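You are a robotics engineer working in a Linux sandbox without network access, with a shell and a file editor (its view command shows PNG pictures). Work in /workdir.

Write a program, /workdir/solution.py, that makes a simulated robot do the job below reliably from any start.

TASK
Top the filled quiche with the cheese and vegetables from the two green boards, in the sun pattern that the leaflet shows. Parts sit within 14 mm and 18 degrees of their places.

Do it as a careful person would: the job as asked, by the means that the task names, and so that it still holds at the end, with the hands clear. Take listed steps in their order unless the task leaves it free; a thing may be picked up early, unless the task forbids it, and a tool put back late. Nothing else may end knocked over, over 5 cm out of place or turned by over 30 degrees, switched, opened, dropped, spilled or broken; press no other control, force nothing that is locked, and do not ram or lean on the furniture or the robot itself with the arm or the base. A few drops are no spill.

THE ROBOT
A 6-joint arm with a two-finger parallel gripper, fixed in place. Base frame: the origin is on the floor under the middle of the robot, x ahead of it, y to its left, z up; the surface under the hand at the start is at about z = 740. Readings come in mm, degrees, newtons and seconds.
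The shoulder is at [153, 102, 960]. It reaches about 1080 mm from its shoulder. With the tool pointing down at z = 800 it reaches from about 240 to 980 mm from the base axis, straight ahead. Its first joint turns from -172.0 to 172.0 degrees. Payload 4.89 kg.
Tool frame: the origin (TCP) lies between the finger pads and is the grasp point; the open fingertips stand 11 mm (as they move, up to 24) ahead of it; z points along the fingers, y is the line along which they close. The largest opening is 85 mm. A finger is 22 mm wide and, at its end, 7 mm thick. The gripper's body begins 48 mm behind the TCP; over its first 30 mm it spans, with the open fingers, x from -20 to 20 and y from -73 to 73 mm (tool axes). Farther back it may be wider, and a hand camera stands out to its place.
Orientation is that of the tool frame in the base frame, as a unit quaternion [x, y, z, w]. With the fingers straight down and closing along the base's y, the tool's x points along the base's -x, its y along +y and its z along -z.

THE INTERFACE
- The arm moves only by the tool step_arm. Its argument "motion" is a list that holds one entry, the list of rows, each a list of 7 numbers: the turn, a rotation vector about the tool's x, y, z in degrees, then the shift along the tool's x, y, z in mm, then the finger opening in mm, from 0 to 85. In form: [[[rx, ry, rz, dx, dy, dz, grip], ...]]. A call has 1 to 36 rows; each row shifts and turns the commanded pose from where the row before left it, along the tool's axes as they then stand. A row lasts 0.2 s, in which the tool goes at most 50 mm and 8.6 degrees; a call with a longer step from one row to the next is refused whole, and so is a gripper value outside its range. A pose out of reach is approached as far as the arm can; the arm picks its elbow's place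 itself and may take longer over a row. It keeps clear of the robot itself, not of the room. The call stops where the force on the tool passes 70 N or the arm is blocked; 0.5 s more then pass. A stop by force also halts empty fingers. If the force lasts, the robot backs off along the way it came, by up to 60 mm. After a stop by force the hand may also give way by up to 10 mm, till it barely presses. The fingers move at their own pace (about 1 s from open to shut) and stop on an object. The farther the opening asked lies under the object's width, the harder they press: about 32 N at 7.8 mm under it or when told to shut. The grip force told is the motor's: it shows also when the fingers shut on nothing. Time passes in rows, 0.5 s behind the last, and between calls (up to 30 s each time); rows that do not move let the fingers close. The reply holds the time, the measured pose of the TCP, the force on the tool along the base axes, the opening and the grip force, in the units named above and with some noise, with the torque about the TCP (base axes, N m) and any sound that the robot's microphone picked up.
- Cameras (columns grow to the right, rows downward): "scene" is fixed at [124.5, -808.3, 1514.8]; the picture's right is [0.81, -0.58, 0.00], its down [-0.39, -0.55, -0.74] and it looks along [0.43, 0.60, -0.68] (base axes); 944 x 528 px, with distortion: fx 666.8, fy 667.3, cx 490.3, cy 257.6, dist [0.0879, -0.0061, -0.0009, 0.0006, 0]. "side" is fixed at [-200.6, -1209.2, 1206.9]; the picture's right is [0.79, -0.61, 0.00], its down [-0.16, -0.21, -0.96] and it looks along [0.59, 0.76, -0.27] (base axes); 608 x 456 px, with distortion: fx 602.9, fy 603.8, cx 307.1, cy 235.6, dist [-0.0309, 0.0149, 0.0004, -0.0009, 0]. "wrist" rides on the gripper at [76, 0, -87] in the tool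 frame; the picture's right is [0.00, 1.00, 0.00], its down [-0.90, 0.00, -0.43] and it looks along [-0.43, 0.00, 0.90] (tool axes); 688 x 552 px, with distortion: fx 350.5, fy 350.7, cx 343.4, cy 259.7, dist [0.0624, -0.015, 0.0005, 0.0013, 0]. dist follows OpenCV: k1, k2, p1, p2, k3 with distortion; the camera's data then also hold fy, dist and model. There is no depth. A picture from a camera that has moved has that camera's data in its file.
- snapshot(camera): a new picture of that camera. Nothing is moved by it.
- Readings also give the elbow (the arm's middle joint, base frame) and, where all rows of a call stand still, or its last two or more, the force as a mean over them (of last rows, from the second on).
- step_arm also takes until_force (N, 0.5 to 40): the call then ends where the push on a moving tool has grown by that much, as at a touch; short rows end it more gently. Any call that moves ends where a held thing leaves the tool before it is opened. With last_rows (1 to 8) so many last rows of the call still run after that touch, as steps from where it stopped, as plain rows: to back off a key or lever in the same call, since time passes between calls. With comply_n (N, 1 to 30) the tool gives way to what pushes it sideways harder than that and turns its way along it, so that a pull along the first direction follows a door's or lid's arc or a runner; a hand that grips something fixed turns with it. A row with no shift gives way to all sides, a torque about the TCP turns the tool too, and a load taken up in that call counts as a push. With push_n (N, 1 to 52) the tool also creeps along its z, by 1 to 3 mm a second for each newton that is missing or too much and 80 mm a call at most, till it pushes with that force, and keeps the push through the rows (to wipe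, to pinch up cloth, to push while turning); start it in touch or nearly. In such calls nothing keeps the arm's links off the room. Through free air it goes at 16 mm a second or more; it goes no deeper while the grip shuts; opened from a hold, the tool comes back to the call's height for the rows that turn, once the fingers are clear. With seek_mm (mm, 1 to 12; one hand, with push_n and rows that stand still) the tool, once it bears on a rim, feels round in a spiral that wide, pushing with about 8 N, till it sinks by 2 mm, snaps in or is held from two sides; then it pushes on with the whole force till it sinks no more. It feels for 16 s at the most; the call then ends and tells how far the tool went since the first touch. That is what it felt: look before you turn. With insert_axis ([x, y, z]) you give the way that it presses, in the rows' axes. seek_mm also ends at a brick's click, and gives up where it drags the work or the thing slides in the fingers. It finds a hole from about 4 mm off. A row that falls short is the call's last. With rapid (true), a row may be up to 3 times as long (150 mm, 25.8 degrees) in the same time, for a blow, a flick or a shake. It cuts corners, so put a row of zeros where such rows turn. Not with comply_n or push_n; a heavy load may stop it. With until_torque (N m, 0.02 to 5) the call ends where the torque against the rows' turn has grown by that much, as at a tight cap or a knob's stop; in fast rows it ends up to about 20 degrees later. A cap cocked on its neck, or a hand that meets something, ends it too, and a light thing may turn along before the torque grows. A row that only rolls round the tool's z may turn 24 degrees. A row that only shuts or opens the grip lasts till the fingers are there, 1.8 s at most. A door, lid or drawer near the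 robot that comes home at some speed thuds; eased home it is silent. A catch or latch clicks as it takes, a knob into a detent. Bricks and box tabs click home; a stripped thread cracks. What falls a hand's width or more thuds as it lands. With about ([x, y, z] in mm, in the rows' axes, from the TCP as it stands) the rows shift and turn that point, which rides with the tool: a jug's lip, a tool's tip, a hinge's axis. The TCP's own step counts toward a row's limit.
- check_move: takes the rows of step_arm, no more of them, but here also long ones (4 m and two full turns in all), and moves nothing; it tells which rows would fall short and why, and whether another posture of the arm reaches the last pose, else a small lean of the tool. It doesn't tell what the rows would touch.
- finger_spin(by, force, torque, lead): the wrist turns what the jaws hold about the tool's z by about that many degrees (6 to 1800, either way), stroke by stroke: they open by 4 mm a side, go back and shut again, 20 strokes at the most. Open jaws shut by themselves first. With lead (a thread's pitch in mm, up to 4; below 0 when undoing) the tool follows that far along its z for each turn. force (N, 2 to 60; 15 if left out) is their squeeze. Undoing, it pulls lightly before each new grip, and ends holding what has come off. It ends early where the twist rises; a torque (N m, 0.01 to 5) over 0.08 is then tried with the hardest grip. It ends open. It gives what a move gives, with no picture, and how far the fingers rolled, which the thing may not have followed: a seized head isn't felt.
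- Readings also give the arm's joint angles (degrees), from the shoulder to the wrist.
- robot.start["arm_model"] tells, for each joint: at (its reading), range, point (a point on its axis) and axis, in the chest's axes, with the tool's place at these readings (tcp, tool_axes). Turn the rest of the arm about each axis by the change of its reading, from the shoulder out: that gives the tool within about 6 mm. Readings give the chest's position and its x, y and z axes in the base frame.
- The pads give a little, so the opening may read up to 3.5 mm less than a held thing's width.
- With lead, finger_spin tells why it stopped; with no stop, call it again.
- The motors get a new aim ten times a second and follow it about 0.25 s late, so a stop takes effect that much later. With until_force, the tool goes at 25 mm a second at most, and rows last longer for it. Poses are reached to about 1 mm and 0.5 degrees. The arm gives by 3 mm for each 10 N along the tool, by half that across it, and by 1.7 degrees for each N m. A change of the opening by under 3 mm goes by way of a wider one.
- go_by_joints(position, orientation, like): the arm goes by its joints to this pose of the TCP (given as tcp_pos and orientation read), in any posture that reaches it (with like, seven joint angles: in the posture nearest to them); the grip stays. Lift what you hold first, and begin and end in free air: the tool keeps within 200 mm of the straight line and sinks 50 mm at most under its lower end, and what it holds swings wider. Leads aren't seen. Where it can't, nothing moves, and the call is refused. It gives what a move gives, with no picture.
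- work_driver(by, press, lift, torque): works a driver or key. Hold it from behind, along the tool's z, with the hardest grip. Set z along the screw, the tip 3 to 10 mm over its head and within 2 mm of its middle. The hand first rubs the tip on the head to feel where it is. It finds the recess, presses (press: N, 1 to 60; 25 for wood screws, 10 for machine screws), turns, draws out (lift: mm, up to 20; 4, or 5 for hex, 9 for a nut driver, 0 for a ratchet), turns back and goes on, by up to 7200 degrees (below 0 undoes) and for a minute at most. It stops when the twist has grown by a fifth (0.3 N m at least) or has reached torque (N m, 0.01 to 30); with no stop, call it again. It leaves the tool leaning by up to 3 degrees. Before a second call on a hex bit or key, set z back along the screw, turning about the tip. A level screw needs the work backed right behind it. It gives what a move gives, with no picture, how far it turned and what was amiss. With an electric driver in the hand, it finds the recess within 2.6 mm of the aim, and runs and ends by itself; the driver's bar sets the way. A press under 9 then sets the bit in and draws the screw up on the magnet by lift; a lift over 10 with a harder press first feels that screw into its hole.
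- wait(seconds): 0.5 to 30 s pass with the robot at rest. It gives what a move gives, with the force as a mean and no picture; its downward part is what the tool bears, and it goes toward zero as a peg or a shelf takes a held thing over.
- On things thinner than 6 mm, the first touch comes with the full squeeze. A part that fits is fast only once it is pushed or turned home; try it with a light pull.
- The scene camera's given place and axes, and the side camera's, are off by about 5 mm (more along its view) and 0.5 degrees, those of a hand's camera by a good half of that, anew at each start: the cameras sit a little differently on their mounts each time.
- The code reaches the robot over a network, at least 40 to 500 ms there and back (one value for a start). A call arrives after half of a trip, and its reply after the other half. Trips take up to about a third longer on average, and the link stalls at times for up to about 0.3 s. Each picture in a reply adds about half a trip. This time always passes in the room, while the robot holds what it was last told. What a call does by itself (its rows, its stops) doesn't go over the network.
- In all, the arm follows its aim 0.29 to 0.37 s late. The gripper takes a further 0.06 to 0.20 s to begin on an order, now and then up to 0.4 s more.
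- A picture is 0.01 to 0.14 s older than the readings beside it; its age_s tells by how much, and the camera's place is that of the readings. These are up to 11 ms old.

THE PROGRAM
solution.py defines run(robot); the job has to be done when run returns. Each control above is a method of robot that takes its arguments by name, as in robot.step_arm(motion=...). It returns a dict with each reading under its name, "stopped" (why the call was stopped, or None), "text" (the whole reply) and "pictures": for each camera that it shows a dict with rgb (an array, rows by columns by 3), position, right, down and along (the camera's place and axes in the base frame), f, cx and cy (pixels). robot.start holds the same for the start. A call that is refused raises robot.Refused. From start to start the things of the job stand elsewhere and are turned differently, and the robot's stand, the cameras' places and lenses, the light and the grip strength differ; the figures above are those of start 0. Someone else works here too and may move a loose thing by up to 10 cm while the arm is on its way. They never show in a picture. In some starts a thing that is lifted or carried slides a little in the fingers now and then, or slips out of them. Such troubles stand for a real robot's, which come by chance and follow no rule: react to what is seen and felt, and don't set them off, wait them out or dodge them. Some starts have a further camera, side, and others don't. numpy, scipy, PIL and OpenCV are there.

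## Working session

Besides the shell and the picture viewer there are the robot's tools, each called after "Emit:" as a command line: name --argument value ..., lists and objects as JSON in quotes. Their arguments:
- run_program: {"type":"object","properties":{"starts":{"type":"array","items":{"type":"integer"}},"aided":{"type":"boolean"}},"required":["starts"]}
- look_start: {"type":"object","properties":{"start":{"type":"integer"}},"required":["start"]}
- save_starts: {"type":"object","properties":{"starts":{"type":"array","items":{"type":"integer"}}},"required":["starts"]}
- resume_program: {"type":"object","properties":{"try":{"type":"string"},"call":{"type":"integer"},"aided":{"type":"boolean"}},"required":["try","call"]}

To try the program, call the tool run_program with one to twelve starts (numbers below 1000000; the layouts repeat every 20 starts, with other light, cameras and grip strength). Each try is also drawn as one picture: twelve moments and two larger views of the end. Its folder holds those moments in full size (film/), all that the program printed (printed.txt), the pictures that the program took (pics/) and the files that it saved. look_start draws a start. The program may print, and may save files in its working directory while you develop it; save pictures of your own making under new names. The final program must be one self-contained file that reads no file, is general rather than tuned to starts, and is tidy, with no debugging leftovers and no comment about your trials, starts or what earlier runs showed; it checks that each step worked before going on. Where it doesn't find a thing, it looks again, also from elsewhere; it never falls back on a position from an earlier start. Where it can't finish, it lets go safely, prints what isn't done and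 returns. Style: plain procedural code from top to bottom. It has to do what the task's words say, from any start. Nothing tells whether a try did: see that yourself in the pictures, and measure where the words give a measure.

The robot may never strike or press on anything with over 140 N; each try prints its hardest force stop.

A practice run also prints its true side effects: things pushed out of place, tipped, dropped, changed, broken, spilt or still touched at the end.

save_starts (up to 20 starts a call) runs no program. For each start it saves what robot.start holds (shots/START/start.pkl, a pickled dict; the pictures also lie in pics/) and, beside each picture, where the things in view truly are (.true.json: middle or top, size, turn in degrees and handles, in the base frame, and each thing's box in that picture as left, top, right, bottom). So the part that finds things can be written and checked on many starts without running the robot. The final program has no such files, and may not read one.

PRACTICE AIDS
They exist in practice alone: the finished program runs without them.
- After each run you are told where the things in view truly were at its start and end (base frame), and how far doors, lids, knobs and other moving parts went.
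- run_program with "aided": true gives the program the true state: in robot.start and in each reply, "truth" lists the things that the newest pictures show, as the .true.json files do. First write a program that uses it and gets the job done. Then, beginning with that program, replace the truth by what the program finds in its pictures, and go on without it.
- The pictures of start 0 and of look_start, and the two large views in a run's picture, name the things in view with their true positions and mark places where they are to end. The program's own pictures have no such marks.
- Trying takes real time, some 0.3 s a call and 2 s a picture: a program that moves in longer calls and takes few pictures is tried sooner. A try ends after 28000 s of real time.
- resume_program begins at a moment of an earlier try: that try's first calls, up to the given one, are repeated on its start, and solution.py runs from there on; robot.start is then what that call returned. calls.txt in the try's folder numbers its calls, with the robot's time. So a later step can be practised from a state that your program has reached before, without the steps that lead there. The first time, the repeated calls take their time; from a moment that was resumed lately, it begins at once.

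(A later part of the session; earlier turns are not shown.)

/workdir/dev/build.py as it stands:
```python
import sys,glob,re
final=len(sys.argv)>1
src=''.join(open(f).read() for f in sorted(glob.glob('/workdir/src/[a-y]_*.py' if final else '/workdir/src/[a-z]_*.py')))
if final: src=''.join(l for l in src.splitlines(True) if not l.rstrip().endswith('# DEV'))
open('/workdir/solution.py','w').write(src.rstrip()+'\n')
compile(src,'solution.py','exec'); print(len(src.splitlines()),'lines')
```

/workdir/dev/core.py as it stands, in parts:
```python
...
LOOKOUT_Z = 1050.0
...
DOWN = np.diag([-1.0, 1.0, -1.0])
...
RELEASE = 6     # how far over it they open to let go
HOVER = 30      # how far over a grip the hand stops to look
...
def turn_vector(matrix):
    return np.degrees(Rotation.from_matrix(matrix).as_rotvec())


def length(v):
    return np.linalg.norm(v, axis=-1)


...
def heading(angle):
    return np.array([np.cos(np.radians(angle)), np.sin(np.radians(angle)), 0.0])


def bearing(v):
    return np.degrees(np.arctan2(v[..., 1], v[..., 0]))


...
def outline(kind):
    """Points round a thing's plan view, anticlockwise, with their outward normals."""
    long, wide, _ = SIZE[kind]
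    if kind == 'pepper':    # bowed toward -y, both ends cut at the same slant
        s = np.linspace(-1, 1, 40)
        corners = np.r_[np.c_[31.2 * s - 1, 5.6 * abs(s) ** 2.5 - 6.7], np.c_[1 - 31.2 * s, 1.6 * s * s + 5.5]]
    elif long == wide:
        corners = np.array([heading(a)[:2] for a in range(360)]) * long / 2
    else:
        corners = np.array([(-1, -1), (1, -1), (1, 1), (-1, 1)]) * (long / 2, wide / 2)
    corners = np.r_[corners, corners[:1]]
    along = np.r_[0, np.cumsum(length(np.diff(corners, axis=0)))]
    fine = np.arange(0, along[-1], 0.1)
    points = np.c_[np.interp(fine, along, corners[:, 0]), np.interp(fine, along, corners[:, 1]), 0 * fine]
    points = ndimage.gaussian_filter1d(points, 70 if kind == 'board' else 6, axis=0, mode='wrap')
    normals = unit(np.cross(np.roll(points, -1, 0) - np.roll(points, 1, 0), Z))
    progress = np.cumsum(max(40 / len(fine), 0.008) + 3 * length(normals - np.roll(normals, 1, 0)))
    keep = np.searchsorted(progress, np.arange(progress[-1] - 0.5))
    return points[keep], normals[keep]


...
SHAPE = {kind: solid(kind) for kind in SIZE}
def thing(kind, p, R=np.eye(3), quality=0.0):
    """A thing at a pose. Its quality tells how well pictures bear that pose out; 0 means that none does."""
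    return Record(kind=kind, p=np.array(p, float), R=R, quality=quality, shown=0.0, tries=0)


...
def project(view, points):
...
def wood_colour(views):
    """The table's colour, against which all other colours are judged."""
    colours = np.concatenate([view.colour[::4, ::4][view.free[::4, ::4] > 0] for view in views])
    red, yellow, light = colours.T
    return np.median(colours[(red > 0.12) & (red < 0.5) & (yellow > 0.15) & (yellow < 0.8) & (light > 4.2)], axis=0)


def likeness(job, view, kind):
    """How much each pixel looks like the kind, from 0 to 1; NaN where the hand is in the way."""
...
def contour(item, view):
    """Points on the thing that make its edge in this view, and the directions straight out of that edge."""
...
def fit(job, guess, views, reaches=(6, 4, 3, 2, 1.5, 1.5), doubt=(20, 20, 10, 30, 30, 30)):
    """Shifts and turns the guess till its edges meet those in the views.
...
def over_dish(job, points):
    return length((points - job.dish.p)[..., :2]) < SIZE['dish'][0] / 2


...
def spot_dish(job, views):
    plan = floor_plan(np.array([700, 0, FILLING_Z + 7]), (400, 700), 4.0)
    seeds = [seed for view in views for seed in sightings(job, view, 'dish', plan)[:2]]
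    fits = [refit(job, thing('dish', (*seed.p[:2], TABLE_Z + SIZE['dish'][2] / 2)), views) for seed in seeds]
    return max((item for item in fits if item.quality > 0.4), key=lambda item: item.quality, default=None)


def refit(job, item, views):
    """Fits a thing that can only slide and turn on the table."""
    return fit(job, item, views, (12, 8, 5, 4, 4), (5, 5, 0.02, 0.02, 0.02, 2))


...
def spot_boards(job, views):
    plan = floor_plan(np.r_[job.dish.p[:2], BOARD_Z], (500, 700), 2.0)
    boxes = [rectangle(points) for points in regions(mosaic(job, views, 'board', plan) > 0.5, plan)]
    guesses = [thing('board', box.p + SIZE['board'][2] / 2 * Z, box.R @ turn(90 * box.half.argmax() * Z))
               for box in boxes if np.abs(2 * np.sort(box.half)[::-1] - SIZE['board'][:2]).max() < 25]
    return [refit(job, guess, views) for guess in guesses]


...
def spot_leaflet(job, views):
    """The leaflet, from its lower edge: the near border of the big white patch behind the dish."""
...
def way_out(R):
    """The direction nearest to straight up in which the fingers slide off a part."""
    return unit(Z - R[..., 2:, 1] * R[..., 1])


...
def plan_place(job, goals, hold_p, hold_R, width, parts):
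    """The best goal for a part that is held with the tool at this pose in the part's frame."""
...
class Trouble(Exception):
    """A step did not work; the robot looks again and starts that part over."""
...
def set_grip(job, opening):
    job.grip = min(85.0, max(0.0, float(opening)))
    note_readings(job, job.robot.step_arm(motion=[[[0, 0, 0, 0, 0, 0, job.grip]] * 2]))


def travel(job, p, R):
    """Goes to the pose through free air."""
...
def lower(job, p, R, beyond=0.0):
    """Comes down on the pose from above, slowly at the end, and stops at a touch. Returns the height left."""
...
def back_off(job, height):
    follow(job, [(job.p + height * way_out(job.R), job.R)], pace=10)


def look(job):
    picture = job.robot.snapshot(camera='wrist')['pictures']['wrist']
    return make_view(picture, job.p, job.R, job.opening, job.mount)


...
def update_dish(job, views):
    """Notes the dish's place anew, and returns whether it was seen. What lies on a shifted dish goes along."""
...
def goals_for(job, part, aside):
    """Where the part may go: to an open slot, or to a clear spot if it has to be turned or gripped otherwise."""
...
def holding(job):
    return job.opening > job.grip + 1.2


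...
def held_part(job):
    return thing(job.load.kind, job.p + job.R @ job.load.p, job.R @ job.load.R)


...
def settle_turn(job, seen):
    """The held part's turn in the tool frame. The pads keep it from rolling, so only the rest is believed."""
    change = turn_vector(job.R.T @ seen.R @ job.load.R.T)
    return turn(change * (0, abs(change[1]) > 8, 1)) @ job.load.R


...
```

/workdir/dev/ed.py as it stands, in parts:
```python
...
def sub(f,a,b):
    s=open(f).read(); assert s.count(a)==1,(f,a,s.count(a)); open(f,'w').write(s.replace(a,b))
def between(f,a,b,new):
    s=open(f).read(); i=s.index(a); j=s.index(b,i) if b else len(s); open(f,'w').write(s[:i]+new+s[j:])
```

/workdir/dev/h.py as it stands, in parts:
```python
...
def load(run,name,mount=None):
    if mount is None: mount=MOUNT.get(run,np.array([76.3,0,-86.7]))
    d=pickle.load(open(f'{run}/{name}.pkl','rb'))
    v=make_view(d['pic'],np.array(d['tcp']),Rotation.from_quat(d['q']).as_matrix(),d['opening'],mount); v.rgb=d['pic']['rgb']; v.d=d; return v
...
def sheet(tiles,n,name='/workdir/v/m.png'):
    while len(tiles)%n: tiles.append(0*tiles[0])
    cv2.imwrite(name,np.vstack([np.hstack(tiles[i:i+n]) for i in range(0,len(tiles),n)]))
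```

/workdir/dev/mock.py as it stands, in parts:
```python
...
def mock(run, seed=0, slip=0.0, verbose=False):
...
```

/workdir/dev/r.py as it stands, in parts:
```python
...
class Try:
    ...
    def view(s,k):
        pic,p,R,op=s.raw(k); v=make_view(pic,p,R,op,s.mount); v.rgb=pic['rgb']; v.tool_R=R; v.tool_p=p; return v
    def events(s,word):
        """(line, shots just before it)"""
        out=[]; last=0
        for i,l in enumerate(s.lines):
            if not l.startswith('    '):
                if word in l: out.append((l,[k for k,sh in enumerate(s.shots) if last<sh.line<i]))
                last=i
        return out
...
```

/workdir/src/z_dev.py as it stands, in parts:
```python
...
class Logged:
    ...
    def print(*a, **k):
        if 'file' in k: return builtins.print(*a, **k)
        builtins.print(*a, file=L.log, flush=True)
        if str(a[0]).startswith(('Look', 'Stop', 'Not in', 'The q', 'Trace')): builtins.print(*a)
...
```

```bash
cd /workdir/dev; cat > t34.py <<'E'
from r import *
tiles=[]
for d in sorted(glob.glob('/workdir/runs/01[6-7]_*')):
    t=Try(d); n=int(d.split('start')[1])%20
    T=[x for x in json.load(open(glob.glob(f'/workdir/shots/{n}/pics/*scene*.true.json')[0]))['things'] if 'quiche' in x['name']][0]
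    job=t.job; job.dish=thing('dish',(*T['centre'][:2],754.5)); qs=[]
    for l,ks in t.events('in hand'):
        k=ks[0]; v=t.view(k)
        if not over_dish(job,t.shots[k].tcp-0) : continue
        f=refit(job,job.dish,[v]); qs.append(round(f.quality,2))
        if f.quality<0.45:
            print(d[-11:],t.shots[k].call,t.shots[k].tcp,round(f.quality,2),round(f.shown,2),(f.p-job.dish.p).round(1))
            if len(tiles)<12:
                im=np.ascontiguousarray(v.rgb[:,:,::-1]); L=np.dstack([np.nan_to_num(likeness(job,v,'dish'),nan=.3)*255]*3).astype(np.uint8)
                for u in project(v,contour(job.dish,v)[0]): cv2.circle(L,(int(u[0]),int(u[1])),2,(255,0,255),-1)
                tiles+= [cv2.resize(im,None,fx=.5,fy=.5),cv2.resize(L,None,fx=.5,fy=.5)]
    print(d[-11:],qs)
sheet(tiles,4)
E
python t34.py
```

```text
016_start50 31 [ 6.246e+02 -5.000e-01  8.139e+02] 0.0 0.0 [0. 0. 0.]
016_start50 35 [622.9  -1.9 815.1] 0.0 0.0 [0. 0. 0.]
016_start50 39 [623.6  -1.6 814. ] 0.0 0.0 [0. 0. 0.]
016_start50 43 [623.1  -2.3 815.4] 0.0 0.0 [0. 0. 0.]
016_start50 218 [679.8 -42.1 819.3] 0.0 0.0 [0. 0. 0.]
016_start50 386 [649.6  73.7 829.8] 0.0 0.0 [0. 0. 0.]
016_start50 390 [648.7  71.8 828.1] 0.0 0.0 [0. 0. 0.]
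016_start50 [0.0, 0.0, 0.0, 0.0, 0.98, 0.98, 0.97, 0.96, 0.97, 0.96, 0.86, 0.0, 0.75, 0.77, 0.71, 0.96, 0.96, 0.96, 0.0, 0.0, 0.95, 0.97, 0.97, 0.96, 0.97]
016_start51 [0.97, 0.96, 0.96, 0.96, 0.86, 0.96, 0.91, 0.95, 0.96, 0.94, 0.74, 0.77, 0.87, 0.73, 0.96, 0.94, 0.96, 0.95, 0.94, 0.97]
016_start52 31 [710.8  -7.3 814.1] 0.0 0.0 [0. 0. 0.]
016_start52 35 [707.   -7.  817.4] 0.0 0.0 [0. 0. 0.]
016_start52 [0.0, 0.0, 0.98, 0.97, 0.84, 0.96, 0.93, 0.96, 0.93, 0.96, 0.95, 0.96, 0.96, 0.77, 0.76, 0.68, 0.95, 0.96, 0.96, 0.96, 0.96, 0.95, 0.96, 0.99]
016_start53 [0.97, 0.98, 0.95, 0.86, 0.94, 0.95, 0.96, 0.95, 0.96, 0.71, 0.94, 0.74, 0.74, 0.97, 0.91, 0.96, 0.96, 0.97]
016_start54 35 [768.  -33.9 814.2] 0.0 0.0 [0. 0. 0.]
016_start54 39 [766.7 -35.5 815.7] 0.0 0.0 [0. 0. 0.]
016_start54 43 [765.5 -35.6 816.3] 0.0 0.0 [0. 0. 0.]
016_start54 545 [791.9  38.6 825.2] 0.0 0.0 [0. 0. 0.]
016_start54 [0.95, 0.0, 0.0, 0.0, 0.96, 0.96, 0.9, 0.96, 0.89, 0.94, 0.96, 0.96, 0.96, 0.73, 0.72, 0.98, 0.97, 0.95, 0.96, 0.95, 0.0, 0.96, 0.96, 0.96]
016_start57 443 [702.   16.7 824.7] 0.0 0.0 [0. 0. 0.]
016_start57 [0.98, 0.98, 0.98, 0.94, 0.9, 0.96, 0.99, 0.96, 0.96, 0.95, 0.76, 0.96, 0.77, 0.93, 0.76, 0.96, 0.97, 0.97, 0.0, 0.96, 0.96]
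016_start59 31 [748.2 -81.6 814.9] 0.0 0.0 [0. 0. 0.]
016_start59 [0.0, 0.98, 0.97, 0.96, 0.89, 0.88, 0.95, 0.94, 0.66, 0.72, 0.95, 0.71, 0.96, 0.96, 0.97, 0.96, 0.98, 0.96]
017_start60 [0.98, 0.97, 0.97, 0.96, 0.96, 0.94, 0.93, 0.94, 0.96, 0.76, 0.96, 0.72, 0.77, 0.74, 0.74, 0.73, 0.96, 0.96, 0.96, 0.98, 0.97]
017_start61 [0.98, 0.99, 0.97, 0.88, 0.94, 0.95, 0.94, 0.96, 0.74, 0.96, 0.74, 0.73, 0.95, 0.95, 0.97, 0.97, 0.92, 0.96]
017_start67 31 [744.1 -95.1 815.8] 0.0 0.0 [0. 0. 0.]
017_start67 35 [741.8 -95.1 815.2] 0.0 0.0 [0. 0. 0.]
017_start67 39 [743.5 -95.6 814.3] 0.0 0.0 [0. 0. 0.]
017_start67 43 [742.8 -95.1 815.2] 0.0 0.0 [0. 0. 0.]
017_start67 142 [ 800.  -136.7  816.3] 0.0 0.0 [0. 0. 0.]
017_start67 146 [ 799.5 -134.9  817.9] 0.0 0.0 [0. 0. 0.]
017_start67 150 [ 797.  -134.5  816.8] 0.0 0.0 [0. 0. 0.]
017_start67 154 [ 797.3 -133.5  816.7] 0.0 0.0 [0. 0. 0.]
017_start67 181 [797.9 -53.7 818.5] 0.0 0.0 [0. 0. 0.]
017_start67 185 [797.6 -53.4 818.7] 0.0 0.0 [0. 0. 0.]
017_start67 272 [ 727.4 -143.   821.9] 0.0 0.0 [0. 0. 0.]
017_start67 276 [ 729.3 -142.9  821.3] 0.0 0.0 [0. 0. 0.]
017_start67 280 [ 727.6 -143.4  820.5] 0.0 0.0 [0. 0. 0.]
017_start67 284 [ 727.6 -142.5  820.2] 0.0 0.0 [0. 0. 0.]
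017_start67 579 [767.9 -19.1 829.6] 0.0 0.0 [0. 0. 0.]
017_start67 583 [765.4 -22.2 825.4] 0.0 0.0 [0. 0. 0.]
017_start67 587 [766.3 -23.3 826.8] 0.0 0.0 [0. 0. 0.]
017_start67 [0.0, 0.0, 0.0, 0.0, 0.98, 0.96, 0.96, 0.0, 0.0, 0.0, 0.0, 0.0, 0.0, 0.0, 0.0, 0.0, 0.0, 0.96, 0.66, 0.76, 0.93, 0.7, 0.7, 0.7, 0.95, 0.96, 0.96, 0.98, 0.96, 0.0, 0.0, 0.0, 0.96]
017_start69 [0.97, 0.97, 0.96, 0.94, 0.91, 0.93, 0.96, 0.96, 0.97, 0.73, 0.96, 0.96, 0.7, 0.73, 0.94, 0.95, 0.96, 0.96, 0.96]
017_start72 [0.89, 0.92, 0.95, 0.89, 0.94, 0.94, 0.93, 0.96, 0.93, 0.74, 0.94, 0.76, 0.75, 0.77, 0.71, 0.77, 0.74, 0.7, 0.96, 0.96, 0.97, 0.97, 0.96]
017_start74 [0.97, 0.94, 0.96, 0.86, 0.96, 0.96, 0.95, 0.92, 0.95, 0.75, 0.7, 0.74, 0.77, 0.94, 0.96, 0.99, 0.95, 0.96, 0.96]
017_start75 31 [777.3  46.5 816.3] 0.0 0.0 [0. 0. 0.]
017_start75 35 [773.8  50.5 816.6] 0.0 0.0 [0. 0. 0.]
017_start75 107 [826.5  14.1 814.7] 0.0 0.0 [0. 0. 0.]
017_start75 115 [826.4  13.9 818.8] 0.0 0.0 [0. 0. 0.]
017_start75 283 [832.   90.6 816.6] 0.0 0.0 [0. 0. 0.]
017_start75 [0.0, 0.0, 0.98, 0.98, 0.0, 0.93, 0.0, 0.96, 0.94, 0.97, 0.0, 0.96, 0.74, 0.73, 0.72, 0.75, 0.96, 0.75, 0.96, 0.96, 0.97, 0.88, 0.97]
017_start76 127 [721.8 -91.1 818.6] 0.0 0.0 [0. 0. 0.]
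017_start76 131 [722.7 -91.5 817.7] 0.0 0.0 [0. 0. 0.]
017_start76 [0.97, 0.97, 0.98, 0.97, 0.0, 0.0, 0.9, 0.85, 0.93, 0.98, 0.9, 0.94, 0.96, 0.96, 0.71, 0.72, 0.72, 0.98, 0.97, 0.96, 0.95, 0.96]
017_start78 31 [774.3 -51.4 815.1] 0.0 0.0 [0. 0. 0.]
017_start78 35 [774.  -50.  813.2] 0.0 0.0 [0. 0. 0.]
017_start78 39 [774.5 -53.5 814.9] 0.0 0.0 [0. 0. 0.]
017_start78 43 [774.2 -51.8 814.8] 0.0 0.0 [0. 0. 0.]
017_start78 264 [834.1 -93.  817.9] 0.0 0.0 [0. 0. 0.]
017_start78 459 [799.5  23.6 826.4] 0.0 0.0 [0. 0. 0.]
017_start78 467 [796.1  23.1 827.1] 0.0 0.0 [0. 0. 0.]
017_start78 471 [796.5  22.1 826.5] 0.0 0.0 [0. 0. 0.]
017_start78 [0.0, 0.0, 0.0, 0.0, 0.97, 0.98, 0.96, 0.96, 0.96, 0.0, 0.93, 0.72, 0.93, 0.71, 0.95, 0.73, 0.68, 0.99, 0.0, 0.97, 0.0, 0.0, 0.97, 0.96, 0.97]
```

View /workdir/v/m.png

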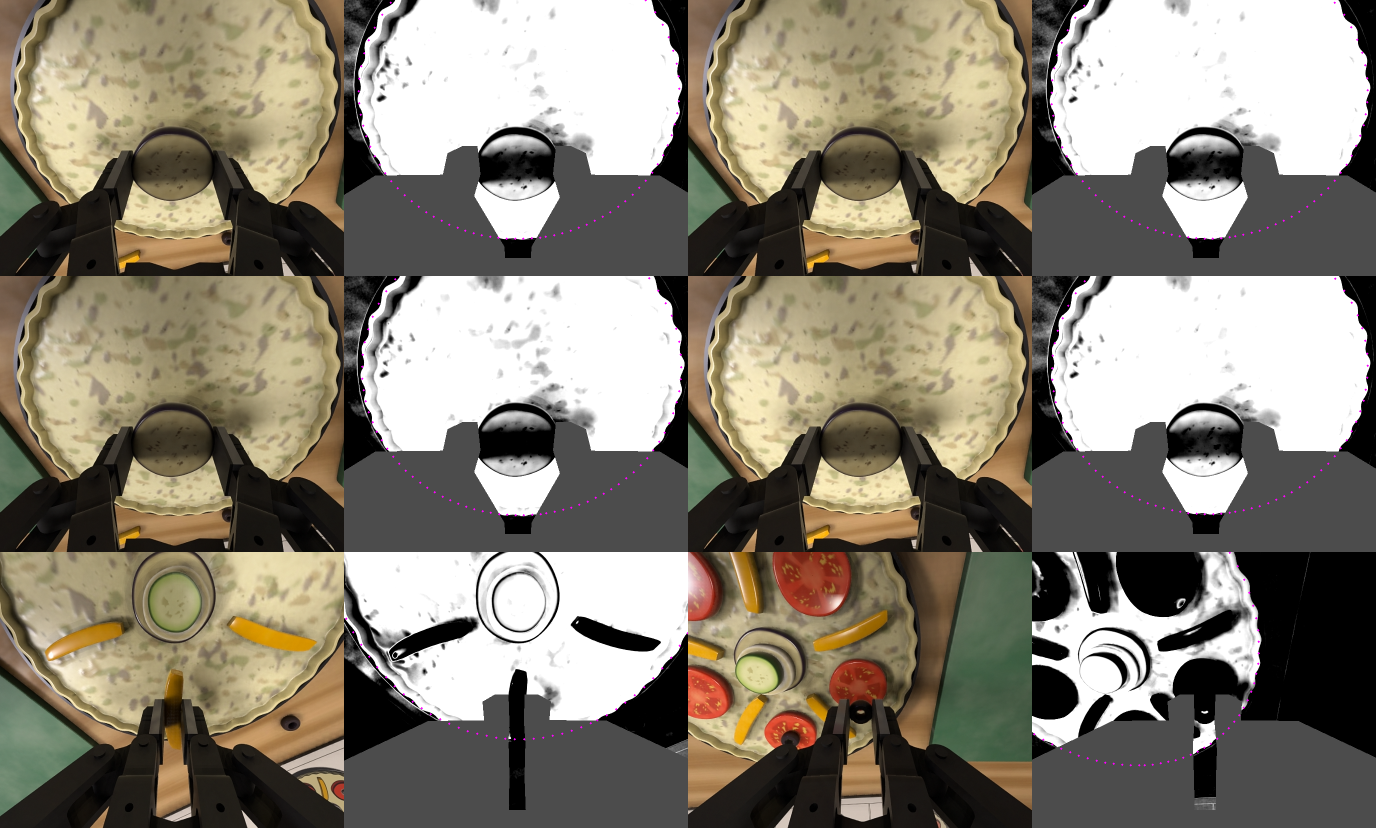

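```bash
cd /workdir; cp -r src /workdir/dev/src_017; cat dev/ed.py; sed -n 222,262p src/e_job.py
```

```text
A,B,C,D,E,ZD=[f'/workdir/src/{n}.py' for n in ('a_base','b_see','c_plan','d_move','e_job','z_dev')]
def sub(f,a,b):
    s=open(f).read(); assert s.count(a)==1,(f,a,s.count(a)); open(f,'w').write(s.replace(a,b))
def between(f,a,b,new):
    s=open(f).read(); i=s.index(a); j=s.index(b,i) if b else len(s); open(f,'w').write(s[:i]+new+s[j:])
    return thing(job.load.kind, job.p + job.R @ job.load.p, job.R @ job.load.R)


def put_down(job, part, plan, aside):
    """Carries the held part to its goal, allows for how it now sits in the fingers, and lets it go there."""
    place = plan.place
    for _ in range(4):
        if not holding(job):
            raise Trouble(f'the {part.kind} slipped out of the fingers')
        travel(job, place.p + HOVER * way_out(place.R), place.R)
        view = look(job)
        if over_dish(job, place.part_p) and not update_dish(job, [view]):
            travel(job, np.r_[job.dish.p[:2] - (130, 0), LOOKOUT_Z], DOWN)
            view = look(job)
            aside = not update_dish(job, [view])
        seen = fit(job, held_part(job), [view], (8, 5, 3, 2, 1.5), (3, 3, 1.5, 6, 6, 6))
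        print('  in hand', (job.R.T @ (seen.p - held_part(job).p)).round(1), turn_vector(job.R.T @ seen.R @ job.load.R.T).round(), round(seen.quality, 2), job.opening, 'dish', job.dish.p.round(1), round(job.dish.quality, 2))  # DEV
        if seen.quality > 0.45:
            job.load.p = job.R.T @ (seen.p - job.p)
            if length(turn_vector(job.R.T @ seen.R @ job.load.R.T)) > 9 or part.kind == 'pepper':
                job.load.R = settle_turn(job, seen)
        goals = goals_for(job, part, aside)
        goals.cost += length(goals.p - place.part_p) / 50 + length(turn_vector(goals.R @ place.part_R.T)) / 30
        hold_R = job.load.R.T
        place = plan_place(job, goals, -hold_R @ job.load.p, hold_R, plan.width, job.parts) or place
        if length(place.p + HOVER * way_out(place.R) - job.p) < 13 and length(turn_vector(place.R @ job.R.T)) < 16:
            break
    lower(job, place.p, place.R, beyond=3)
    left = (job.p - place.p) @ way_out(place.R)  # DEV
    print('  down', place.part_p.round(1), 'left', round(left, 1), job.opening)  # DEV
    set_grip(job, plan.width + RELEASE)
    job.load = None
    part.p, part.R, part.quality = place.part_p, place.part_R, 0.0
    job.parts.append(part)
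    back_off(job, HOVER + 10)


def settle_turn(job, seen):
    """The held part's turn in the tool frame. The pads keep it from rolling, so only the rest is believed."""
    change = turn_vector(job.R.T @ seen.R @ job.load.R.T)
    return turn(change * (0, abs(change[1]) > 8, 1)) @ job.load.R
```

```bash
cd /workdir/dev; cat > p10.py <<'E'
from ed import *
sub(A,"max(40 / len(fine), 0.008)","max(40 / len(fine), 0.02)")
between(E,"def put_down(","def settle_turn(",'''def carry(job, p, R):
    """Takes the held part to a pose of the tool."""
    if not holding(job):
        raise Trouble(f'the {job.load.kind} slipped out of the fingers')
    travel(job, p, R)


def put_down(job, part, plan, aside):
    """Carries the held part to its goal, allows for how it now sits in the fingers, and lets it go there."""
    place, searched = plan.place, False
    carry(job, place.p + HOVER * way_out(place.R), place.R)
    for _ in range(4):
        view = look(job)
        if over_dish(job, place.part_p) and not update_dish(job, [view]) and not searched:
            print('Looking for the dish')  # DEV
            carry(job, np.r_[job.dish.p[:2] - (130, 0), LOOKOUT_Z], DOWN)
            view = look(job)
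            searched, aside = True, not update_dish(job, [view])
        seen = fit(job, held_part(job), [view], (8, 5, 3, 2, 1.5), (3, 3, 1.5, 6, 6, 6))
        print('  in hand', (job.R.T @ (seen.p - held_part(job).p)).round(1), turn_vector(job.R.T @ seen.R @ job.load.R.T).round(), round(seen.quality, 2), job.opening, 'dish', job.dish.p.round(1), round(job.dish.quality, 2))  # DEV
        if seen.quality > 0.45:
            job.load.p = job.R.T @ (seen.p - job.p)
            if length(turn_vector(job.R.T @ seen.R @ job.load.R.T)) > 9 or part.kind == 'pepper':
                job.load.R = settle_turn(job, seen)
        goals = goals_for(job, part, aside)
        goals.cost += length(goals.p - place.part_p) / 50 + length(turn_vector(goals.R @ place.part_R.T)) / 30
        hold_R = job.load.R.T
        place = plan_place(job, goals, -hold_R @ job.load.p, hold_R, plan.width, job.parts) or place
        over = place.p + HOVER * way_out(place.R)
        if length(over - job.p) < 13 and length(turn_vector(place.R @ job.R.T)) < 16:
            break
        carry(job, over, place.R)
    lower(job, place.p, place.R, beyond=3)
    left = (job.p - place.p) @ way_out(place.R)  # DEV
    print('  down', place.part_p.round(1), 'left', round(left, 1), job.opening)  # DEV
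    set_grip(job, plan.width + RELEASE)
    job.load = None
    part.p, part.R, part.quality = place.part_p, place.part_R, 0.0
    job.parts.append(part)
    back_off(job, HOVER + 10)


''')
E
python p10.py; cat > t35.py <<'E'
from r import *
rng=np.random.default_rng(0)
print({k:len(SHAPE[k].rim) for k in SHAPE})
for d in sorted(glob.glob('/workdir/runs/01[6-7]_*')):
    t=Try(d); n=int(d.split('start')[1])%20
    T=[x for x in json.load(open(glob.glob(f'/workdir/shots/{n}/pics/*scene*.true.json')[0]))['things'] if 'quiche' in x['name']][0]
    job=t.job; c=np.array((*T['centre'][:2],754.5)); qs=[]; es=[]; wrong=[]
    for l,ks in t.events('in hand'):
        k=ks[0]; v=t.view(k); job.dish=thing('dish',c)
        if not over_dish(job,t.shots[k].tcp-0) : continue
        f=refit(job,job.dish,[v]); qs.append(round(f.quality,2)); es.append(length(f.p-c).round(1))
        job.parts=[]; job.dish=thing('dish',c+heading(rng.uniform(0,360))*rng.uniform(15,100)); ok=update_dish(job,[v]); wrong.append(round(length(job.dish.p-c)) if ok else -1)
    print(d[-11:],'q',sorted(qs)[:4],'err',sorted(es)[-4:],np.mean(es).round(1),'moved',sorted(wrong)[-4:],wrong.count(-1),len(wrong))
E
python t35.py
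```

```text
{'aubergine': 59, 'cheese': 59, 'courgette': 59, 'pepper': 60, 'tomato': 59, 'olive': 59, 'board': 221, 'dish': 176, 'leaflet': 306}
016_start50 q [0.73, 0.73, 0.74, 0.9] err [np.float64(1.5), np.float64(1.5), np.float64(1.6), np.float64(1.7)] 0.9 moved [-1, 0, 1, 1] 22 25
016_start51 q [0.73, 0.76, 0.78, 0.87] err [np.float64(1.5), np.float64(1.6), np.float64(1.6), np.float64(1.8)] 1.1 moved [-1, 0, 1, 2] 17 20
016_start52 q [0.71, 0.74, 0.76, 0.89] err [np.float64(1.3), np.float64(1.4), np.float64(1.4), np.float64(1.5)] 0.9 moved [1, 1, 1, 1] 19 24
016_start53 q [0.74, 0.75, 0.76, 0.9] err [np.float64(0.9), np.float64(0.9), np.float64(1.0), np.float64(1.2)] 0.7 moved [0, 1, 1, 1] 14 18
016_start54 q [0.7, 0.72, 0.9, 0.91] err [np.float64(1.4), np.float64(1.4), np.float64(1.5), np.float64(2.0)] 0.9 moved [-1, -1, 1, 5] 22 24
016_start57 q [0.74, 0.77, 0.77, 0.92] err [np.float64(1.8), np.float64(1.8), np.float64(2.3), np.float64(2.4)] 1.3 moved [-1, 0, 2, 8] 18 21
016_start59 q [0.69, 0.71, 0.76, 0.9] err [np.float64(1.2), np.float64(1.2), np.float64(1.9), np.float64(2.4)] 0.8 moved [0, 1, 1, 2] 14 18
017_start60 q [0.73, 0.74, 0.74, 0.74] err [np.float64(1.3), np.float64(1.3), np.float64(1.5), np.float64(1.7)] 0.9 moved [1, 1, 2, 2] 17 21
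017_start61 q [0.74, 0.75, 0.76, 0.92] err [np.float64(1.3), np.float64(1.6), np.float64(1.7), np.float64(1.7)] 1.1 moved [-1, 1, 1, 1] 15 18
017_start67 q [0.7, 0.71, 0.72, 0.72] err [np.float64(1.6), np.float64(1.7), np.float64(1.7), np.float64(2.0)] 0.8 moved [-1, -1, 1, 15] 31 33
017_start69 q [0.71, 0.74, 0.74, 0.91] err [np.float64(1.7), np.float64(1.8), np.float64(1.8), np.float64(1.9)] 1.2 moved [-1, 1, 2, 13] 16 19
017_start72 q [0.71, 0.73, 0.74, 0.74] err [np.float64(1.9), np.float64(2.0), np.float64(2.1), np.float64(2.3)] 1.2 moved [1, 1, 2, 2] 19 23
017_start74 q [0.74, 0.74, 0.75, 0.75] err [np.float64(2.1), np.float64(2.1), np.float64(2.2), np.float64(2.3)] 1.3 moved [1, 1, 1, 1] 15 19
017_start75 q [0.73, 0.74, 0.74, 0.75] err [np.float64(1.4), np.float64(1.4), np.float64(1.4), np.float64(1.5)] 0.9 moved [1, 1, 2, 4] 18 23
017_start76 q [0.71, 0.73, 0.74, 0.88] err [np.float64(1.2), np.float64(1.4), np.float64(1.4), np.float64(2.0)] 0.8 moved [-1, -1, -1, -1] 22 22
017_start78 q [0.71, 0.71, 0.73, 0.74] err [np.float64(1.3), np.float64(1.4), np.float64(1.6), np.float64(2.0)] 0.9 moved [1, 1, 8, 10] 20 25
```

```bash
cd /workdir/dev; cat > t36.py <<'E'
from r import *
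import multiprocessing as mp
def one(d):
    rng=np.random.default_rng(1)
    t=Try(d); n=int(d.split('start')[1])%20
    T=[x for x in json.load(open(glob.glob(f'/workdir/shots/{n}/pics/*scene*.true.json')[0]))['things'] if 'quiche' in x['name']][0]
    job=t.job; c=np.array((*T['centre'][:2],754.5)); out=[]
    for l,ks in t.events('in hand'):
        k=ks[0]; v=t.view(k); job.dish=thing('dish',c)
        if not over_dish(job,t.shots[k].tcp-0) : continue
        for r in (8,12,16,20,25,30,40,60):
            job.parts=[]; job.dish=thing('dish',c+heading(rng.uniform(0,360))*r); f=refit(job,job.dish,[v]); out.append((r,f.quality,length(f.p-c)))
    # survey
    views=[t.view(k) for k in range(2,8)]; job.dish=thing('dish',c); job.wood=wood_colour(views[1::6])
    f=refit(job,job.dish,views); lf=spot_leaflet(job,views); b=spot_boards(job,views); sd=spot_dish(job,[t.view(0)])
    print(d[-11:],round(f.quality,2),(f.p-c).round(1),sd and (round(sd.quality,2),(sd.p-c).round()),lf and (round(lf.quality,2),(lf.p-c).round(),round(bearing(lf.R[:,1])-90)),[(round(x.quality,2),(x.p-c).round()) for x in b],flush=True)
    return out
with mp.Pool(4) as P: out=np.array(sum(P.map(one,sorted(glob.glob('/workdir/runs/01[6-7]_*'))),[]))
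for lo,hi in ((.4,.5),(.5,.55),(.55,.6),(.6,.65),(.65,.7),(.7,1.1)):
    m=(out[:,1]>lo)&(out[:,1]<=hi); print(lo,hi,m.sum(),(out[m,2]>4).sum(),(out[m,2]>8).sum(),out[m,2].max().round())
E
nproc; python t36.py
```

```text
2
016_start51 0.68 [ 0.  -1.4 -0. ] (0.74, array([-2., -0.,  0.])) (0.92, array([327., -15., 109.]), -5) [(0.81, array([ -22., -272.,  -10.])), (0.72, array([-22., 270., -10.]))]
016_start53 0.78 [ 1.4 -1.6 -0. ] (0.8, array([-0., -3.,  0.])) (0.81, array([356., -69., 109.]), -2) [(0.88, array([ -15., -288.,  -10.])), (0.65, array([-15., 253., -10.]))]
016_start52 0.69 [ 0.6 -1.2 -0. ] (0.64, array([-1., -2.,  0.])) (0.94, array([365.,  -5., 109.]), 3) [(0.81, array([  -6., -267.,  -10.])), (0.67, array([-27., 257., -10.]))]
016_start50 0.82 [-0.9 -0.5 -0. ] (0.9, array([-1., -0.,  0.])) (0.91, array([308.,   8., 109.]), 2) [(0.84, array([ -22., -272.,  -10.])), (0.65, array([ -1., 264., -10.]))]
016_start59 0.72 [ 1.5  0.  -0. ] (0.63, array([-1.,  1.,  0.])) (0.77, array([314., -42., 109.]), -19) [(0.84, array([ -43., -286.,  -10.])), (0.75, array([-27., 259., -10.]))]
016_start57 0.73 [-1.6 -0.1 -0. ] (0.87, array([-2.,  1.,  0.])) (0.96, array([343., -16., 109.]), -6) [(0.78, array([ -33., -256.,  -10.])), (0.71, array([-24., 280., -10.]))]
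016_start54 0.71 [ 2.9 -1.6 -0. ] (0.58, array([ 0., -1.,  0.])) (0.82, array([353., -40., 109.]), 13) [(0.84, array([  -9., -289.,  -10.])), (0.68, array([-26., 256., -10.]))]
017_start60 0.65 [ 1.9  0.4 -0. ] (0.71, array([1., 1., 0.])) (0.83, array([279.,  23., 109.]), -4) [(0.78, array([ -31., -258.,  -10.])), (0.66, array([-31., 284., -10.]))]
017_start61 0.72 [-0.5  1.  -0. ] (0.87, array([-2.,  2.,  0.])) (0.9, array([337.,  58., 109.]), 16) [(0.82, array([ -22., -270.,  -10.])), (0.63, array([-13., 265., -10.]))]
017_start69 0.71 [-2.4 -0.  -0. ] (0.8, array([-4., -2.,  0.])) (0.92, array([345., -51., 109.]), 6) [(0.73, array([ -23., -272.,  -10.])), (0.7, array([-23., 271., -10.]))]
017_start72 0.71 [ 1.2  0.  -0. ] (0.71, array([-1., -1.,  0.])) (0.93, array([366.,  -4., 109.]), 3) [(0.81, array([  -5., -266.,  -10.])), (0.74, array([-26., 259., -10.]))]
017_start67 0.73 [ 0.6 -0.5 -0. ] (0.7, array([-1.,  1.,  0.])) (0.81, array([256.,  12., 109.]), 4) [(0.83, array([ -37., -278.,  -10.])), (0.76, array([-54., 267., -10.]))]
017_start74 0.75 [-0.6 -0.4 -0. ] (0.89, array([-3., -1.,  0.])) (0.88, array([350., -41., 109.]), 13) [(0.85, array([ -12., -289.,  -10.])), (0.73, array([-29., 256., -10.]))]
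017_start75 0.74 [ 0.1 -0.9 -0. ] (0.82, array([-3., -3.,  0.])) (0.92, array([351.,  25., 109.]), -11) [(0.89, array([ -21., -272.,  -10.])), (0.63, array([-21., 270., -10.]))]
017_start76 0.69 [ 4.  -0.6 -0. ] (0.63, array([ 2., -1.,  0.])) (0.79, array([327.,  39., 109.]), -3) [(0.86, array([  -8., -275.,  -10.])), (0.82, array([-12., 261., -10.]))]
017_start78 0.75 [-0.9 -1.  -0. ] (0.88, array([-3., -1.,  0.])) (0.98, array([347., -21., 109.]), -7) [(0.86, array([ -21., -272.,  -10.])), (0.77, array([-22., 270., -10.]))]
0.4 0.5 43 34 29 16.0
0.5 0.55 17 12 12 14.0
0.55 0.6 13 9 8 14.0
0.6 0.65 9 7 5 13.0
0.65 0.7 28 7 4 14.0
0.7 1.1 1371 6 5 13.0
```

```bash
cd /workdir/dev; cat > t37.py <<'E'
import mock as M, core, sys, numpy as np
from core import *
orig=core.plan_path; rec=[]
def pp(job,p,R):
    path=orig(job,p,R)
    if job.load and path:
        P=np.array([q+r@job.load.p for q,r in path]); loc=(P-job.table.p)@job.table.R
        edge=(job.table.half-abs(loc[:,:2])).min(1)
        rec.append((job.load.kind,round(P[:,2].max()-740),round(edge.min()),round(min(edge[0],edge[-1])),len(path)))
    return path
core.plan_path=pp
for run in M.RUNS:
    rec.clear(); M.mock(run); print('   high',sorted(r[1] for r in rec),'edge',[r for r in rec if r[2]<40],flush=True)
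E
timeout 570 python t37.py
```

```text
TRUE missing 0 4_start1 calls 335 shots 144 moves 19 cpu 34 ['The quiche is topped.']
   high [46, 57, 57, 57, 57, 57, 57, 57, 58, 59, 66, 66, 66, 66, 68, 75, 78, 83, 85] edge [('pepper', 83, 32, 32, 37)]
TRUE missing 0 _start18 calls 386 shots 165 moves 22 cpu 39 ['The quiche is topped.']
   high [44, 49, 49, 57, 57, 57, 57, 57, 58, 66, 66, 66, 68, 68, 70, 70, 76, 77, 80, 83, 85, 85] edge []
TRUE missing 0 4_start9 calls 386 shots 165 moves 22 cpu 30 ['The quiche is topped.']
   high [43, 44, 49, 57, 57, 57, 59, 60, 66, 66, 66, 68, 68, 68, 69, 69, 75, 78, 83, 85, 85, 85] edge [('olive', 66, 28, 28, 25)]
TRUE missing 0 _start20 calls 319 shots 138 moves 18 cpu 21 ['The quiche is topped.']
   high [57, 57, 57, 57, 57, 57, 59, 60, 66, 66, 66, 66, 68, 74, 76, 78, 84, 85, 104] edge [('olive', 66, 39, 39, 25)]
TRUE missing 0 _start22 calls 318 shots 137 moves 18 cpu 26 ['The quiche is topped.']
   high [57, 57, 57, 57, 58, 66, 66, 66, 68, 68, 68, 75, 78, 83, 83, 84, 85, 110] edge [('courgette', 78, 24, 24, 34)]
TRUE missing 0 _start23 calls 318 shots 137 moves 18 cpu 26 ['The quiche is topped.']
   high [57, 57, 57, 57, 58, 66, 66, 66, 68, 75, 78, 78, 82, 83, 84, 85, 85, 85] edge [('aubergine', 58, 30, 30, 43)]
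TRUE missing 0 _start24 calls 318 shots 137 moves 18 cpu 21 ['The quiche is topped.']
   high [57, 57, 57, 58, 59, 66, 66, 66, 66, 66, 68, 70, 78, 83, 83, 83, 84, 84] edge []
TRUE missing 0 _start25 calls 318 shots 137 moves 18 cpu 22 ['The quiche is topped.']
   high [57, 57, 57, 57, 57, 57, 57, 57, 58, 66, 66, 66, 75, 77, 80, 83, 104, 182] edge [('tomato', 57, 38, 38, 45), ('olive', 75, 35, 35, 43)]
TRUE missing 0 _start26 calls 318 shots 137 moves 18 cpu 20 ['The quiche is topped.']
   high [57, 57, 57, 57, 57, 57, 57, 58, 66, 66, 66, 66, 68, 77, 78, 83, 85, 103] edge [('olive', 66, 34, 34, 40)]
TRUE missing 0 _start27 calls 337 shots 144 moves 19 cpu 28 ['The quiche is topped.']
   high [46, 57, 57, 57, 57, 57, 58, 59, 59, 66, 68, 68, 69, 75, 77, 77, 78, 85, 102] edge [('pepper', 57, 36, 36, 39)]
TRUE missing 0 _start28 calls 319 shots 137 moves 18 cpu 23 ['The quiche is topped.']
   high [57, 57, 57, 57, 57, 58, 59, 66, 66, 66, 66, 66, 68, 78, 81, 83, 85, 85] edge [('cheese', 68, 3, 3, 45), ('tomato', 59, 30, 30, 41)]
TRUE missing 0 _start30 calls 319 shots 138 moves 18 cpu 18 ['The quiche is topped.']
   high [57, 57, 57, 57, 57, 57, 66, 66, 66, 66, 66, 68, 69, 70, 70, 78, 83, 83, 86] edge [('pepper', 57, 25, 25, 43)]
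TRUE missing 0 _start31 calls 318 shots 137 moves 18 cpu 28 ['The quiche is topped.']
   high [57, 57, 57, 57, 57, 57, 58, 68, 68, 68, 69, 76, 77, 77, 78, 78, 83, 84] edge []
```

```bash
cd /workdir/dev; cat t31.py; cat t10.py | head -40
```

```text
from t10 import *
import core
P=[]
for s in range(20):
    T={}
    for f in glob.glob(f'/workdir/shots/{s}/pics/*.true.json'):
        for t in json.load(open(f))['things']: T[(t['name'],tuple(t['centre']))]=t
    q=[t for t in T.values() if 'quiche' in t['name']][0]['centre']
    P+=[(kind_of(t['name']),np.array(t['centre'])-q) for t in T.values() if 'quiche' not in t['name']]
rng=np.random.default_rng(int(sys.argv[1])); J=[scene(r) for r in RUNS]; n=bad=0; t0=time.time()
while time.time()-t0<float(sys.argv[2]):
    job=J[rng.integers(len(J))]; kind,d=P[rng.integers(len(P))]; job.load=None
    p=job.dish.p+d+np.r_[rng.uniform(-35,35,2),0]; p[2]=TABLE_Z+SIZE[kind][2]/2
    part=thing(kind,p,turn(rng.uniform(0,360)*Z),1); pts=placed(p,part.R,SHAPE[kind].rim)
    if max(gap(b,p*(1,1,0)+745*Z) * -1 for b in job.boards)>0: part.p[2]+=9
    elif min(gap(b,pts).min() for b in job.boards)<0: continue
    if min(gap(o,pts).min() for o in (job.dish,job.leaflet))<2 or not on_table(job,p) or length((p-SHOULDER)[:2])>1075: continue
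    n+=1
    job.parts=[part]
    near=min(gap(o,pts).min() for o in (job.dish,job.leaflet)+(tuple(job.boards) if part.p[2]<750 else ()))
    if near>45 and length((p-SHOULDER)[:2])<900 and room_gap(job,p[None]+100*Z,[])[0]>95: continue
    plan=plan_transfer(job,part,goals_for(job,part,False),[])
    vp=viewpoints(job,part,3)
    if not plan or len(vp)<2:
        bad+=1; print(kind,p.round(),'r',length((p-SHOULDER)[:2]).round(),'rel yaw',round((bearing(part.R[:,0])-bearing(p-SHOULDER))%180),'views',len(vp),'plan',bool(plan),[(o.kind,round(gap(o,pts).min())) for o in [job.dish,job.leaflet]+job.boards if gap(o,pts).min()<(150 if o.kind=='leaflet' else 30)],'wall',round(job.table.p[1]+600-p[1]))
print(n,bad)
from h import *
def scene(run):
    f=f'{run}/job.pkl'
    if os.path.exists(f):
        job=pickle.load(open(f,'rb'))
        job.parts=[thing(p.kind,p.p,p.R,p.quality) for p in job.parts]
        return job
    V=[load(run,f'sv{i}') for i in range(6)]
    job=Record(wood=wood_colour(V[1:2]),mount=MOUNT[run],p=np.array([600,0,1000.]),R=DOWN,opening=85,grip=85)
    job.dish=spot_dish(job,V[1:2]); job.boards=spot_boards(job,V); job.table=spot_table(job,V); job.leaflet=spot_leaflet(job,V)
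    job.parts=[]
    for i,t in enumerate(truth(run)):
        k=kind_of(t['name'])
        if k=='dish': continue
        W=[load(run,f'p{i:02d}_{j}') for j in range(3) if os.path.exists(f'{run}/p{i:02d}_{j}.pkl')]
        job.parts.append(best_fit(job,thing(k,t['centre'],turn(t['yaw']*Z)),W) if W and t['tilt'] else thing(k,t['centre'],turn(t['yaw']*Z)))
    pickle.dump(job,open(f,'wb')); return job
if __name__=='__main__':
    for run in RUNS:
        job=scene(run)
        for p in job.parts:
            if tilt(p.R)>40: print(run,p.kind,p.p.round(),p.R[2].round(2))
    job=scene('/workdir/runs/006_start27')
    part=[p for p in job.parts if p.p[0]>1000 and p.kind=='pepper'][0]; print(part, job.table, job.leaflet.p)
    o=GRIPS['pepper']; p,R=part.p+o.p@part.R.T, part.R@o.R
    arm=posture(p,R); lean=tilt(-R)
    for w in np.unique(o.width.round()):
        m=(o.width.round()==w)&(lean<62); k=np.flatnonzero(m)[arm.spare[m].argmax()] if m.any() else None
        if k is not None: print(w,lean[k].round(),arm.spare[k].round(),arm.last[k].round(),posture(p[k]+30*way_out(R[k]),R[k]).spare.round(), body_gap(job,p[k:k+1],R[k:k+1]))
    ok=np.isfinite(posture_cost(p,R)); print(ok.sum(), np.unique(lean[ok].round()), np.unique(body_gap(job,p[ok],R[ok]).round()))
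```

```bash
cd /workdir/dev; (timeout 560 python t31.py 11 480 > /tmp/mc1.txt &) ; timeout 560 python t31.py 12 480 > /tmp/mc2.txt; sleep 8; cat /tmp/mc1.txt /tmp/mc2.txt; python - <<'E'
import json,glob,numpy as np
R=[]
for s in range(20):
    T={}
    for f in glob.glob(f'/workdir/shots/{s}/pics/*.true.json'):
        for t in json.load(open(f))['things']: T[(t['name'],tuple(t['centre']))]=t
    for t in T.values():
        c=np.array(t['centre']); R.append((round(np.hypot(c[0]-60,c[1])),round(np.linalg.norm(c-(153,102,960))),round(np.hypot(*c[:2])),s,t['name'][:10],t['centre'],round((t['yaw']-np.degrees(np.arctan2(c[1],c[0]-60)))%180)))
for r in sorted(R)[::-1][:20]: print(r)
E
```

```text
pepper [1062. -289.  744.] r 1042.0 rel yaw 7 views 3 plan False [('leaflet', 8)] wall 869
pepper [1039. -428.  744.] r 1068.0 rel yaw 121 views 3 plan False [('leaflet', 106)] wall 959
4368 2
pepper [1013. -359.  744.] r 1019.0 rel yaw 75 views 3 plan False [('leaflet', 47)] wall 889
pepper [1054. -395.  744.] r 1069.0 rel yaw 113 views 3 plan False [('leaflet', 110)] wall 977
pepper [1056. -402.  744.] r 1074.0 rel yaw 131 views 3 plan False [('leaflet', 101)] wall 982
pepper [1014. -327.  744.] r 1009.0 rel yaw 84 views 3 plan False [('leaflet', 46)] wall 909
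pepper [1030. -355.  744.] r 1033.0 rel yaw 153 views 3 plan False [('leaflet', 80)] wall 937
pepper [1031. -337.  744.] r 1028.0 rel yaw 112 views 3 plan False [('leaflet', 15)] wall 869
courgette [1077. -346.  745.] r 1074.0 rel yaw 104 views 3 plan False [('leaflet', 54)] wall 926
4364 7
(1053, 1041, 1109, 7, 'yellow pep', [1023.0, -427.0, 744.0], 79)
(1044, 942, 1098, 15, 'thick toma', [991.0, 473.0, 744.0], 115)
(1025, 1040, 1075, 8, 'yellow pep', [900.0, -588.0, 744.0], 171)
(1011, 996, 1067, 8, 'yellow pep', [996.0, -382.0, 744.0], 61)
(1010, 1004, 1064, 6, 'goat chees', [965.0, -448.0, 745.0], 176)
(1003, 978, 1061, 4, 'courgette ', [1016.0, -305.0, 745.0], 177)
(998, 961, 1057, 15, 'yellow pep', [1035.0, -214.0, 744.0], 141)
(998, 899, 1053, 12, 'thick toma', [971.0, 407.0, 744.0], 130)
(995, 894, 1049, 18, 'thick toma', [952.0, 441.0, 744.0], 86)
(982, 1000, 1031, 6, 'yellow pep', [857.0, -574.0, 744.0], 162)
(981, 886, 1037, 9, 'thick toma', [973.0, 360.0, 744.0], 178)
(976, 874, 1029, 16, 'thick toma', [916.0, 469.0, 744.0], 62)
(975, 959, 1032, 5, 'goat chees', [969.0, -354.0, 745.0], 163)
(974, 977, 1027, 19, 'yellow pep', [908.0, -480.0, 744.0], 128)
(969, 987, 1018, 7, 'yellow pep', [844.0, -569.0, 744.0], 25)
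(962, 977, 1012, 1, 'black oliv', [853.0, -545.0, 744.0], 125)
(956, 934, 1013, 13, 'yellow pep', [968.0, -300.0, 744.0], 74)
(954, 940, 1010, 16, 'courgette ', [946.0, -354.0, 745.0], 17)
(951, 934, 1007, 9, 'yellow pep', [948.0, -339.0, 744.0], 77)
(946, 941, 1000, 12, 'black oliv', [912.0, -411.0, 744.0], 14)
```

```bash
cd /workdir/dev; (MOVE=0.02 timeout 550 python mock.py 0.004 18 28 1 27 > /tmp/m1.txt 2>&1 &); MOVE=0.02 timeout 550 python mock.py 0.0 20 22 23 24 > /tmp/m2.txt 2>&1; sleep 20; cut -c1-600 /tmp/m1.txt /tmp/m2.txt
```

```text
TRUE missing 0 _start20 calls 326 shots 145 moves 18 cpu 34 ['The mover moved dish at 85', 'The mover moved olive at 174', 'The mover moved olive at 274', 'The mover moved dish at 309', 'The quiche is topped.']
TRUE missing 0 _start22 calls 322 shots 141 moves 18 cpu 33 ['The mover moved dish at 99', 'The mover moved olive at 223', 'The quiche is topped.']
TRUE missing 1 _start23 calls 461 shots 257 moves 18 cpu 38 ['The mover moved tomato at 27', 'The mover moved pepper at 56', 'The mover moved olive at 146', 'The mover moved olive at 318', 'The mover moved dish at 323', 'Looking again, because the olive cannot be gripped where it lies.', 'Looking again, because the olive cannot be gripped where it lies.', 'Looking again, because the olive cannot be gripped where it lies.', 'Looking again, because the olive cannot be gripped where it lies.', 'Looking again, because the olive cannot be gripped where it lies.', 'Looking again, because the olive c
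  left [('olive', [112.0, -318.0, -11.0], -122, 0, [('board', -4)])] [607. -25. 755.]
TRUE missing 0 _start24 calls 334 shots 147 moves 19 cpu 38 ['The mover moved aubergine at 11', 'Looking again, because the fingers missed the aubergine.', 'The mover moved olive at 128', 'The mover moved dish at 330', 'The quiche is topped.']
```

```bash
sleep 30; cut -c1-900 /tmp/m1.txt
```

```text
TRUE missing 0 4_start1 calls 352 shots 155 moves 20 cpu 37 ['The mover moved olive at 41', 'The mover moved tomato at 73', 'The mover moved olive at 120', 'The mover moved olive at 167', 'Looking again, because the fingers missed the tomato.', 'The mover moved dish at 315', 'The quiche is topped.']
TRUE missing 0 _start18 calls 383 shots 166 moves 22 cpu 37 ['Looking again, because the tomato slipped out of the fingers.', 'The mover moved dish at 294', 'The mover moved olive at 306', 'The quiche is topped.']
TRUE missing 0 _start27 calls 352 shots 158 moves 19 cpu 35 ['The mover moved olive at 56', 'The mover moved tomato at 73', 'The mover moved tomato at 178', 'The mover moved dish at 187', 'The mover moved olive at 200', 'The mover moved dish at 317', 'The quiche is topped.']
TRUE missing 0 _start28 calls 371 shots 170 moves 21 cpu 88 ['The mover moved tomato at 16', 'The mover moved tomato at 22', 'The mover moved tomato at 84', 'The mover moved olive at 144', 'The mover moved tomato at 157', 'Looking again, because the fingers missed the tomato.', 'The mover moved olive at 217', 'Looking again, because the move ended early (left the tool).', 'Looking again, because the olive slipped out of the fingers.', 'The quiche is topped.']
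```

```bash
cd /workdir; python dev/build.py final; grep -n "DEV\|open(\|pickle\|truth\|dbg" solution.py; awk 'length>120' solution.py | wc -l; md5sum solution.py; cp solution.py dev/final_a.py
```

```text
1205 lines
0
45dbe52e46d95a0fcbe2f78e14dd8334  solution.py
```

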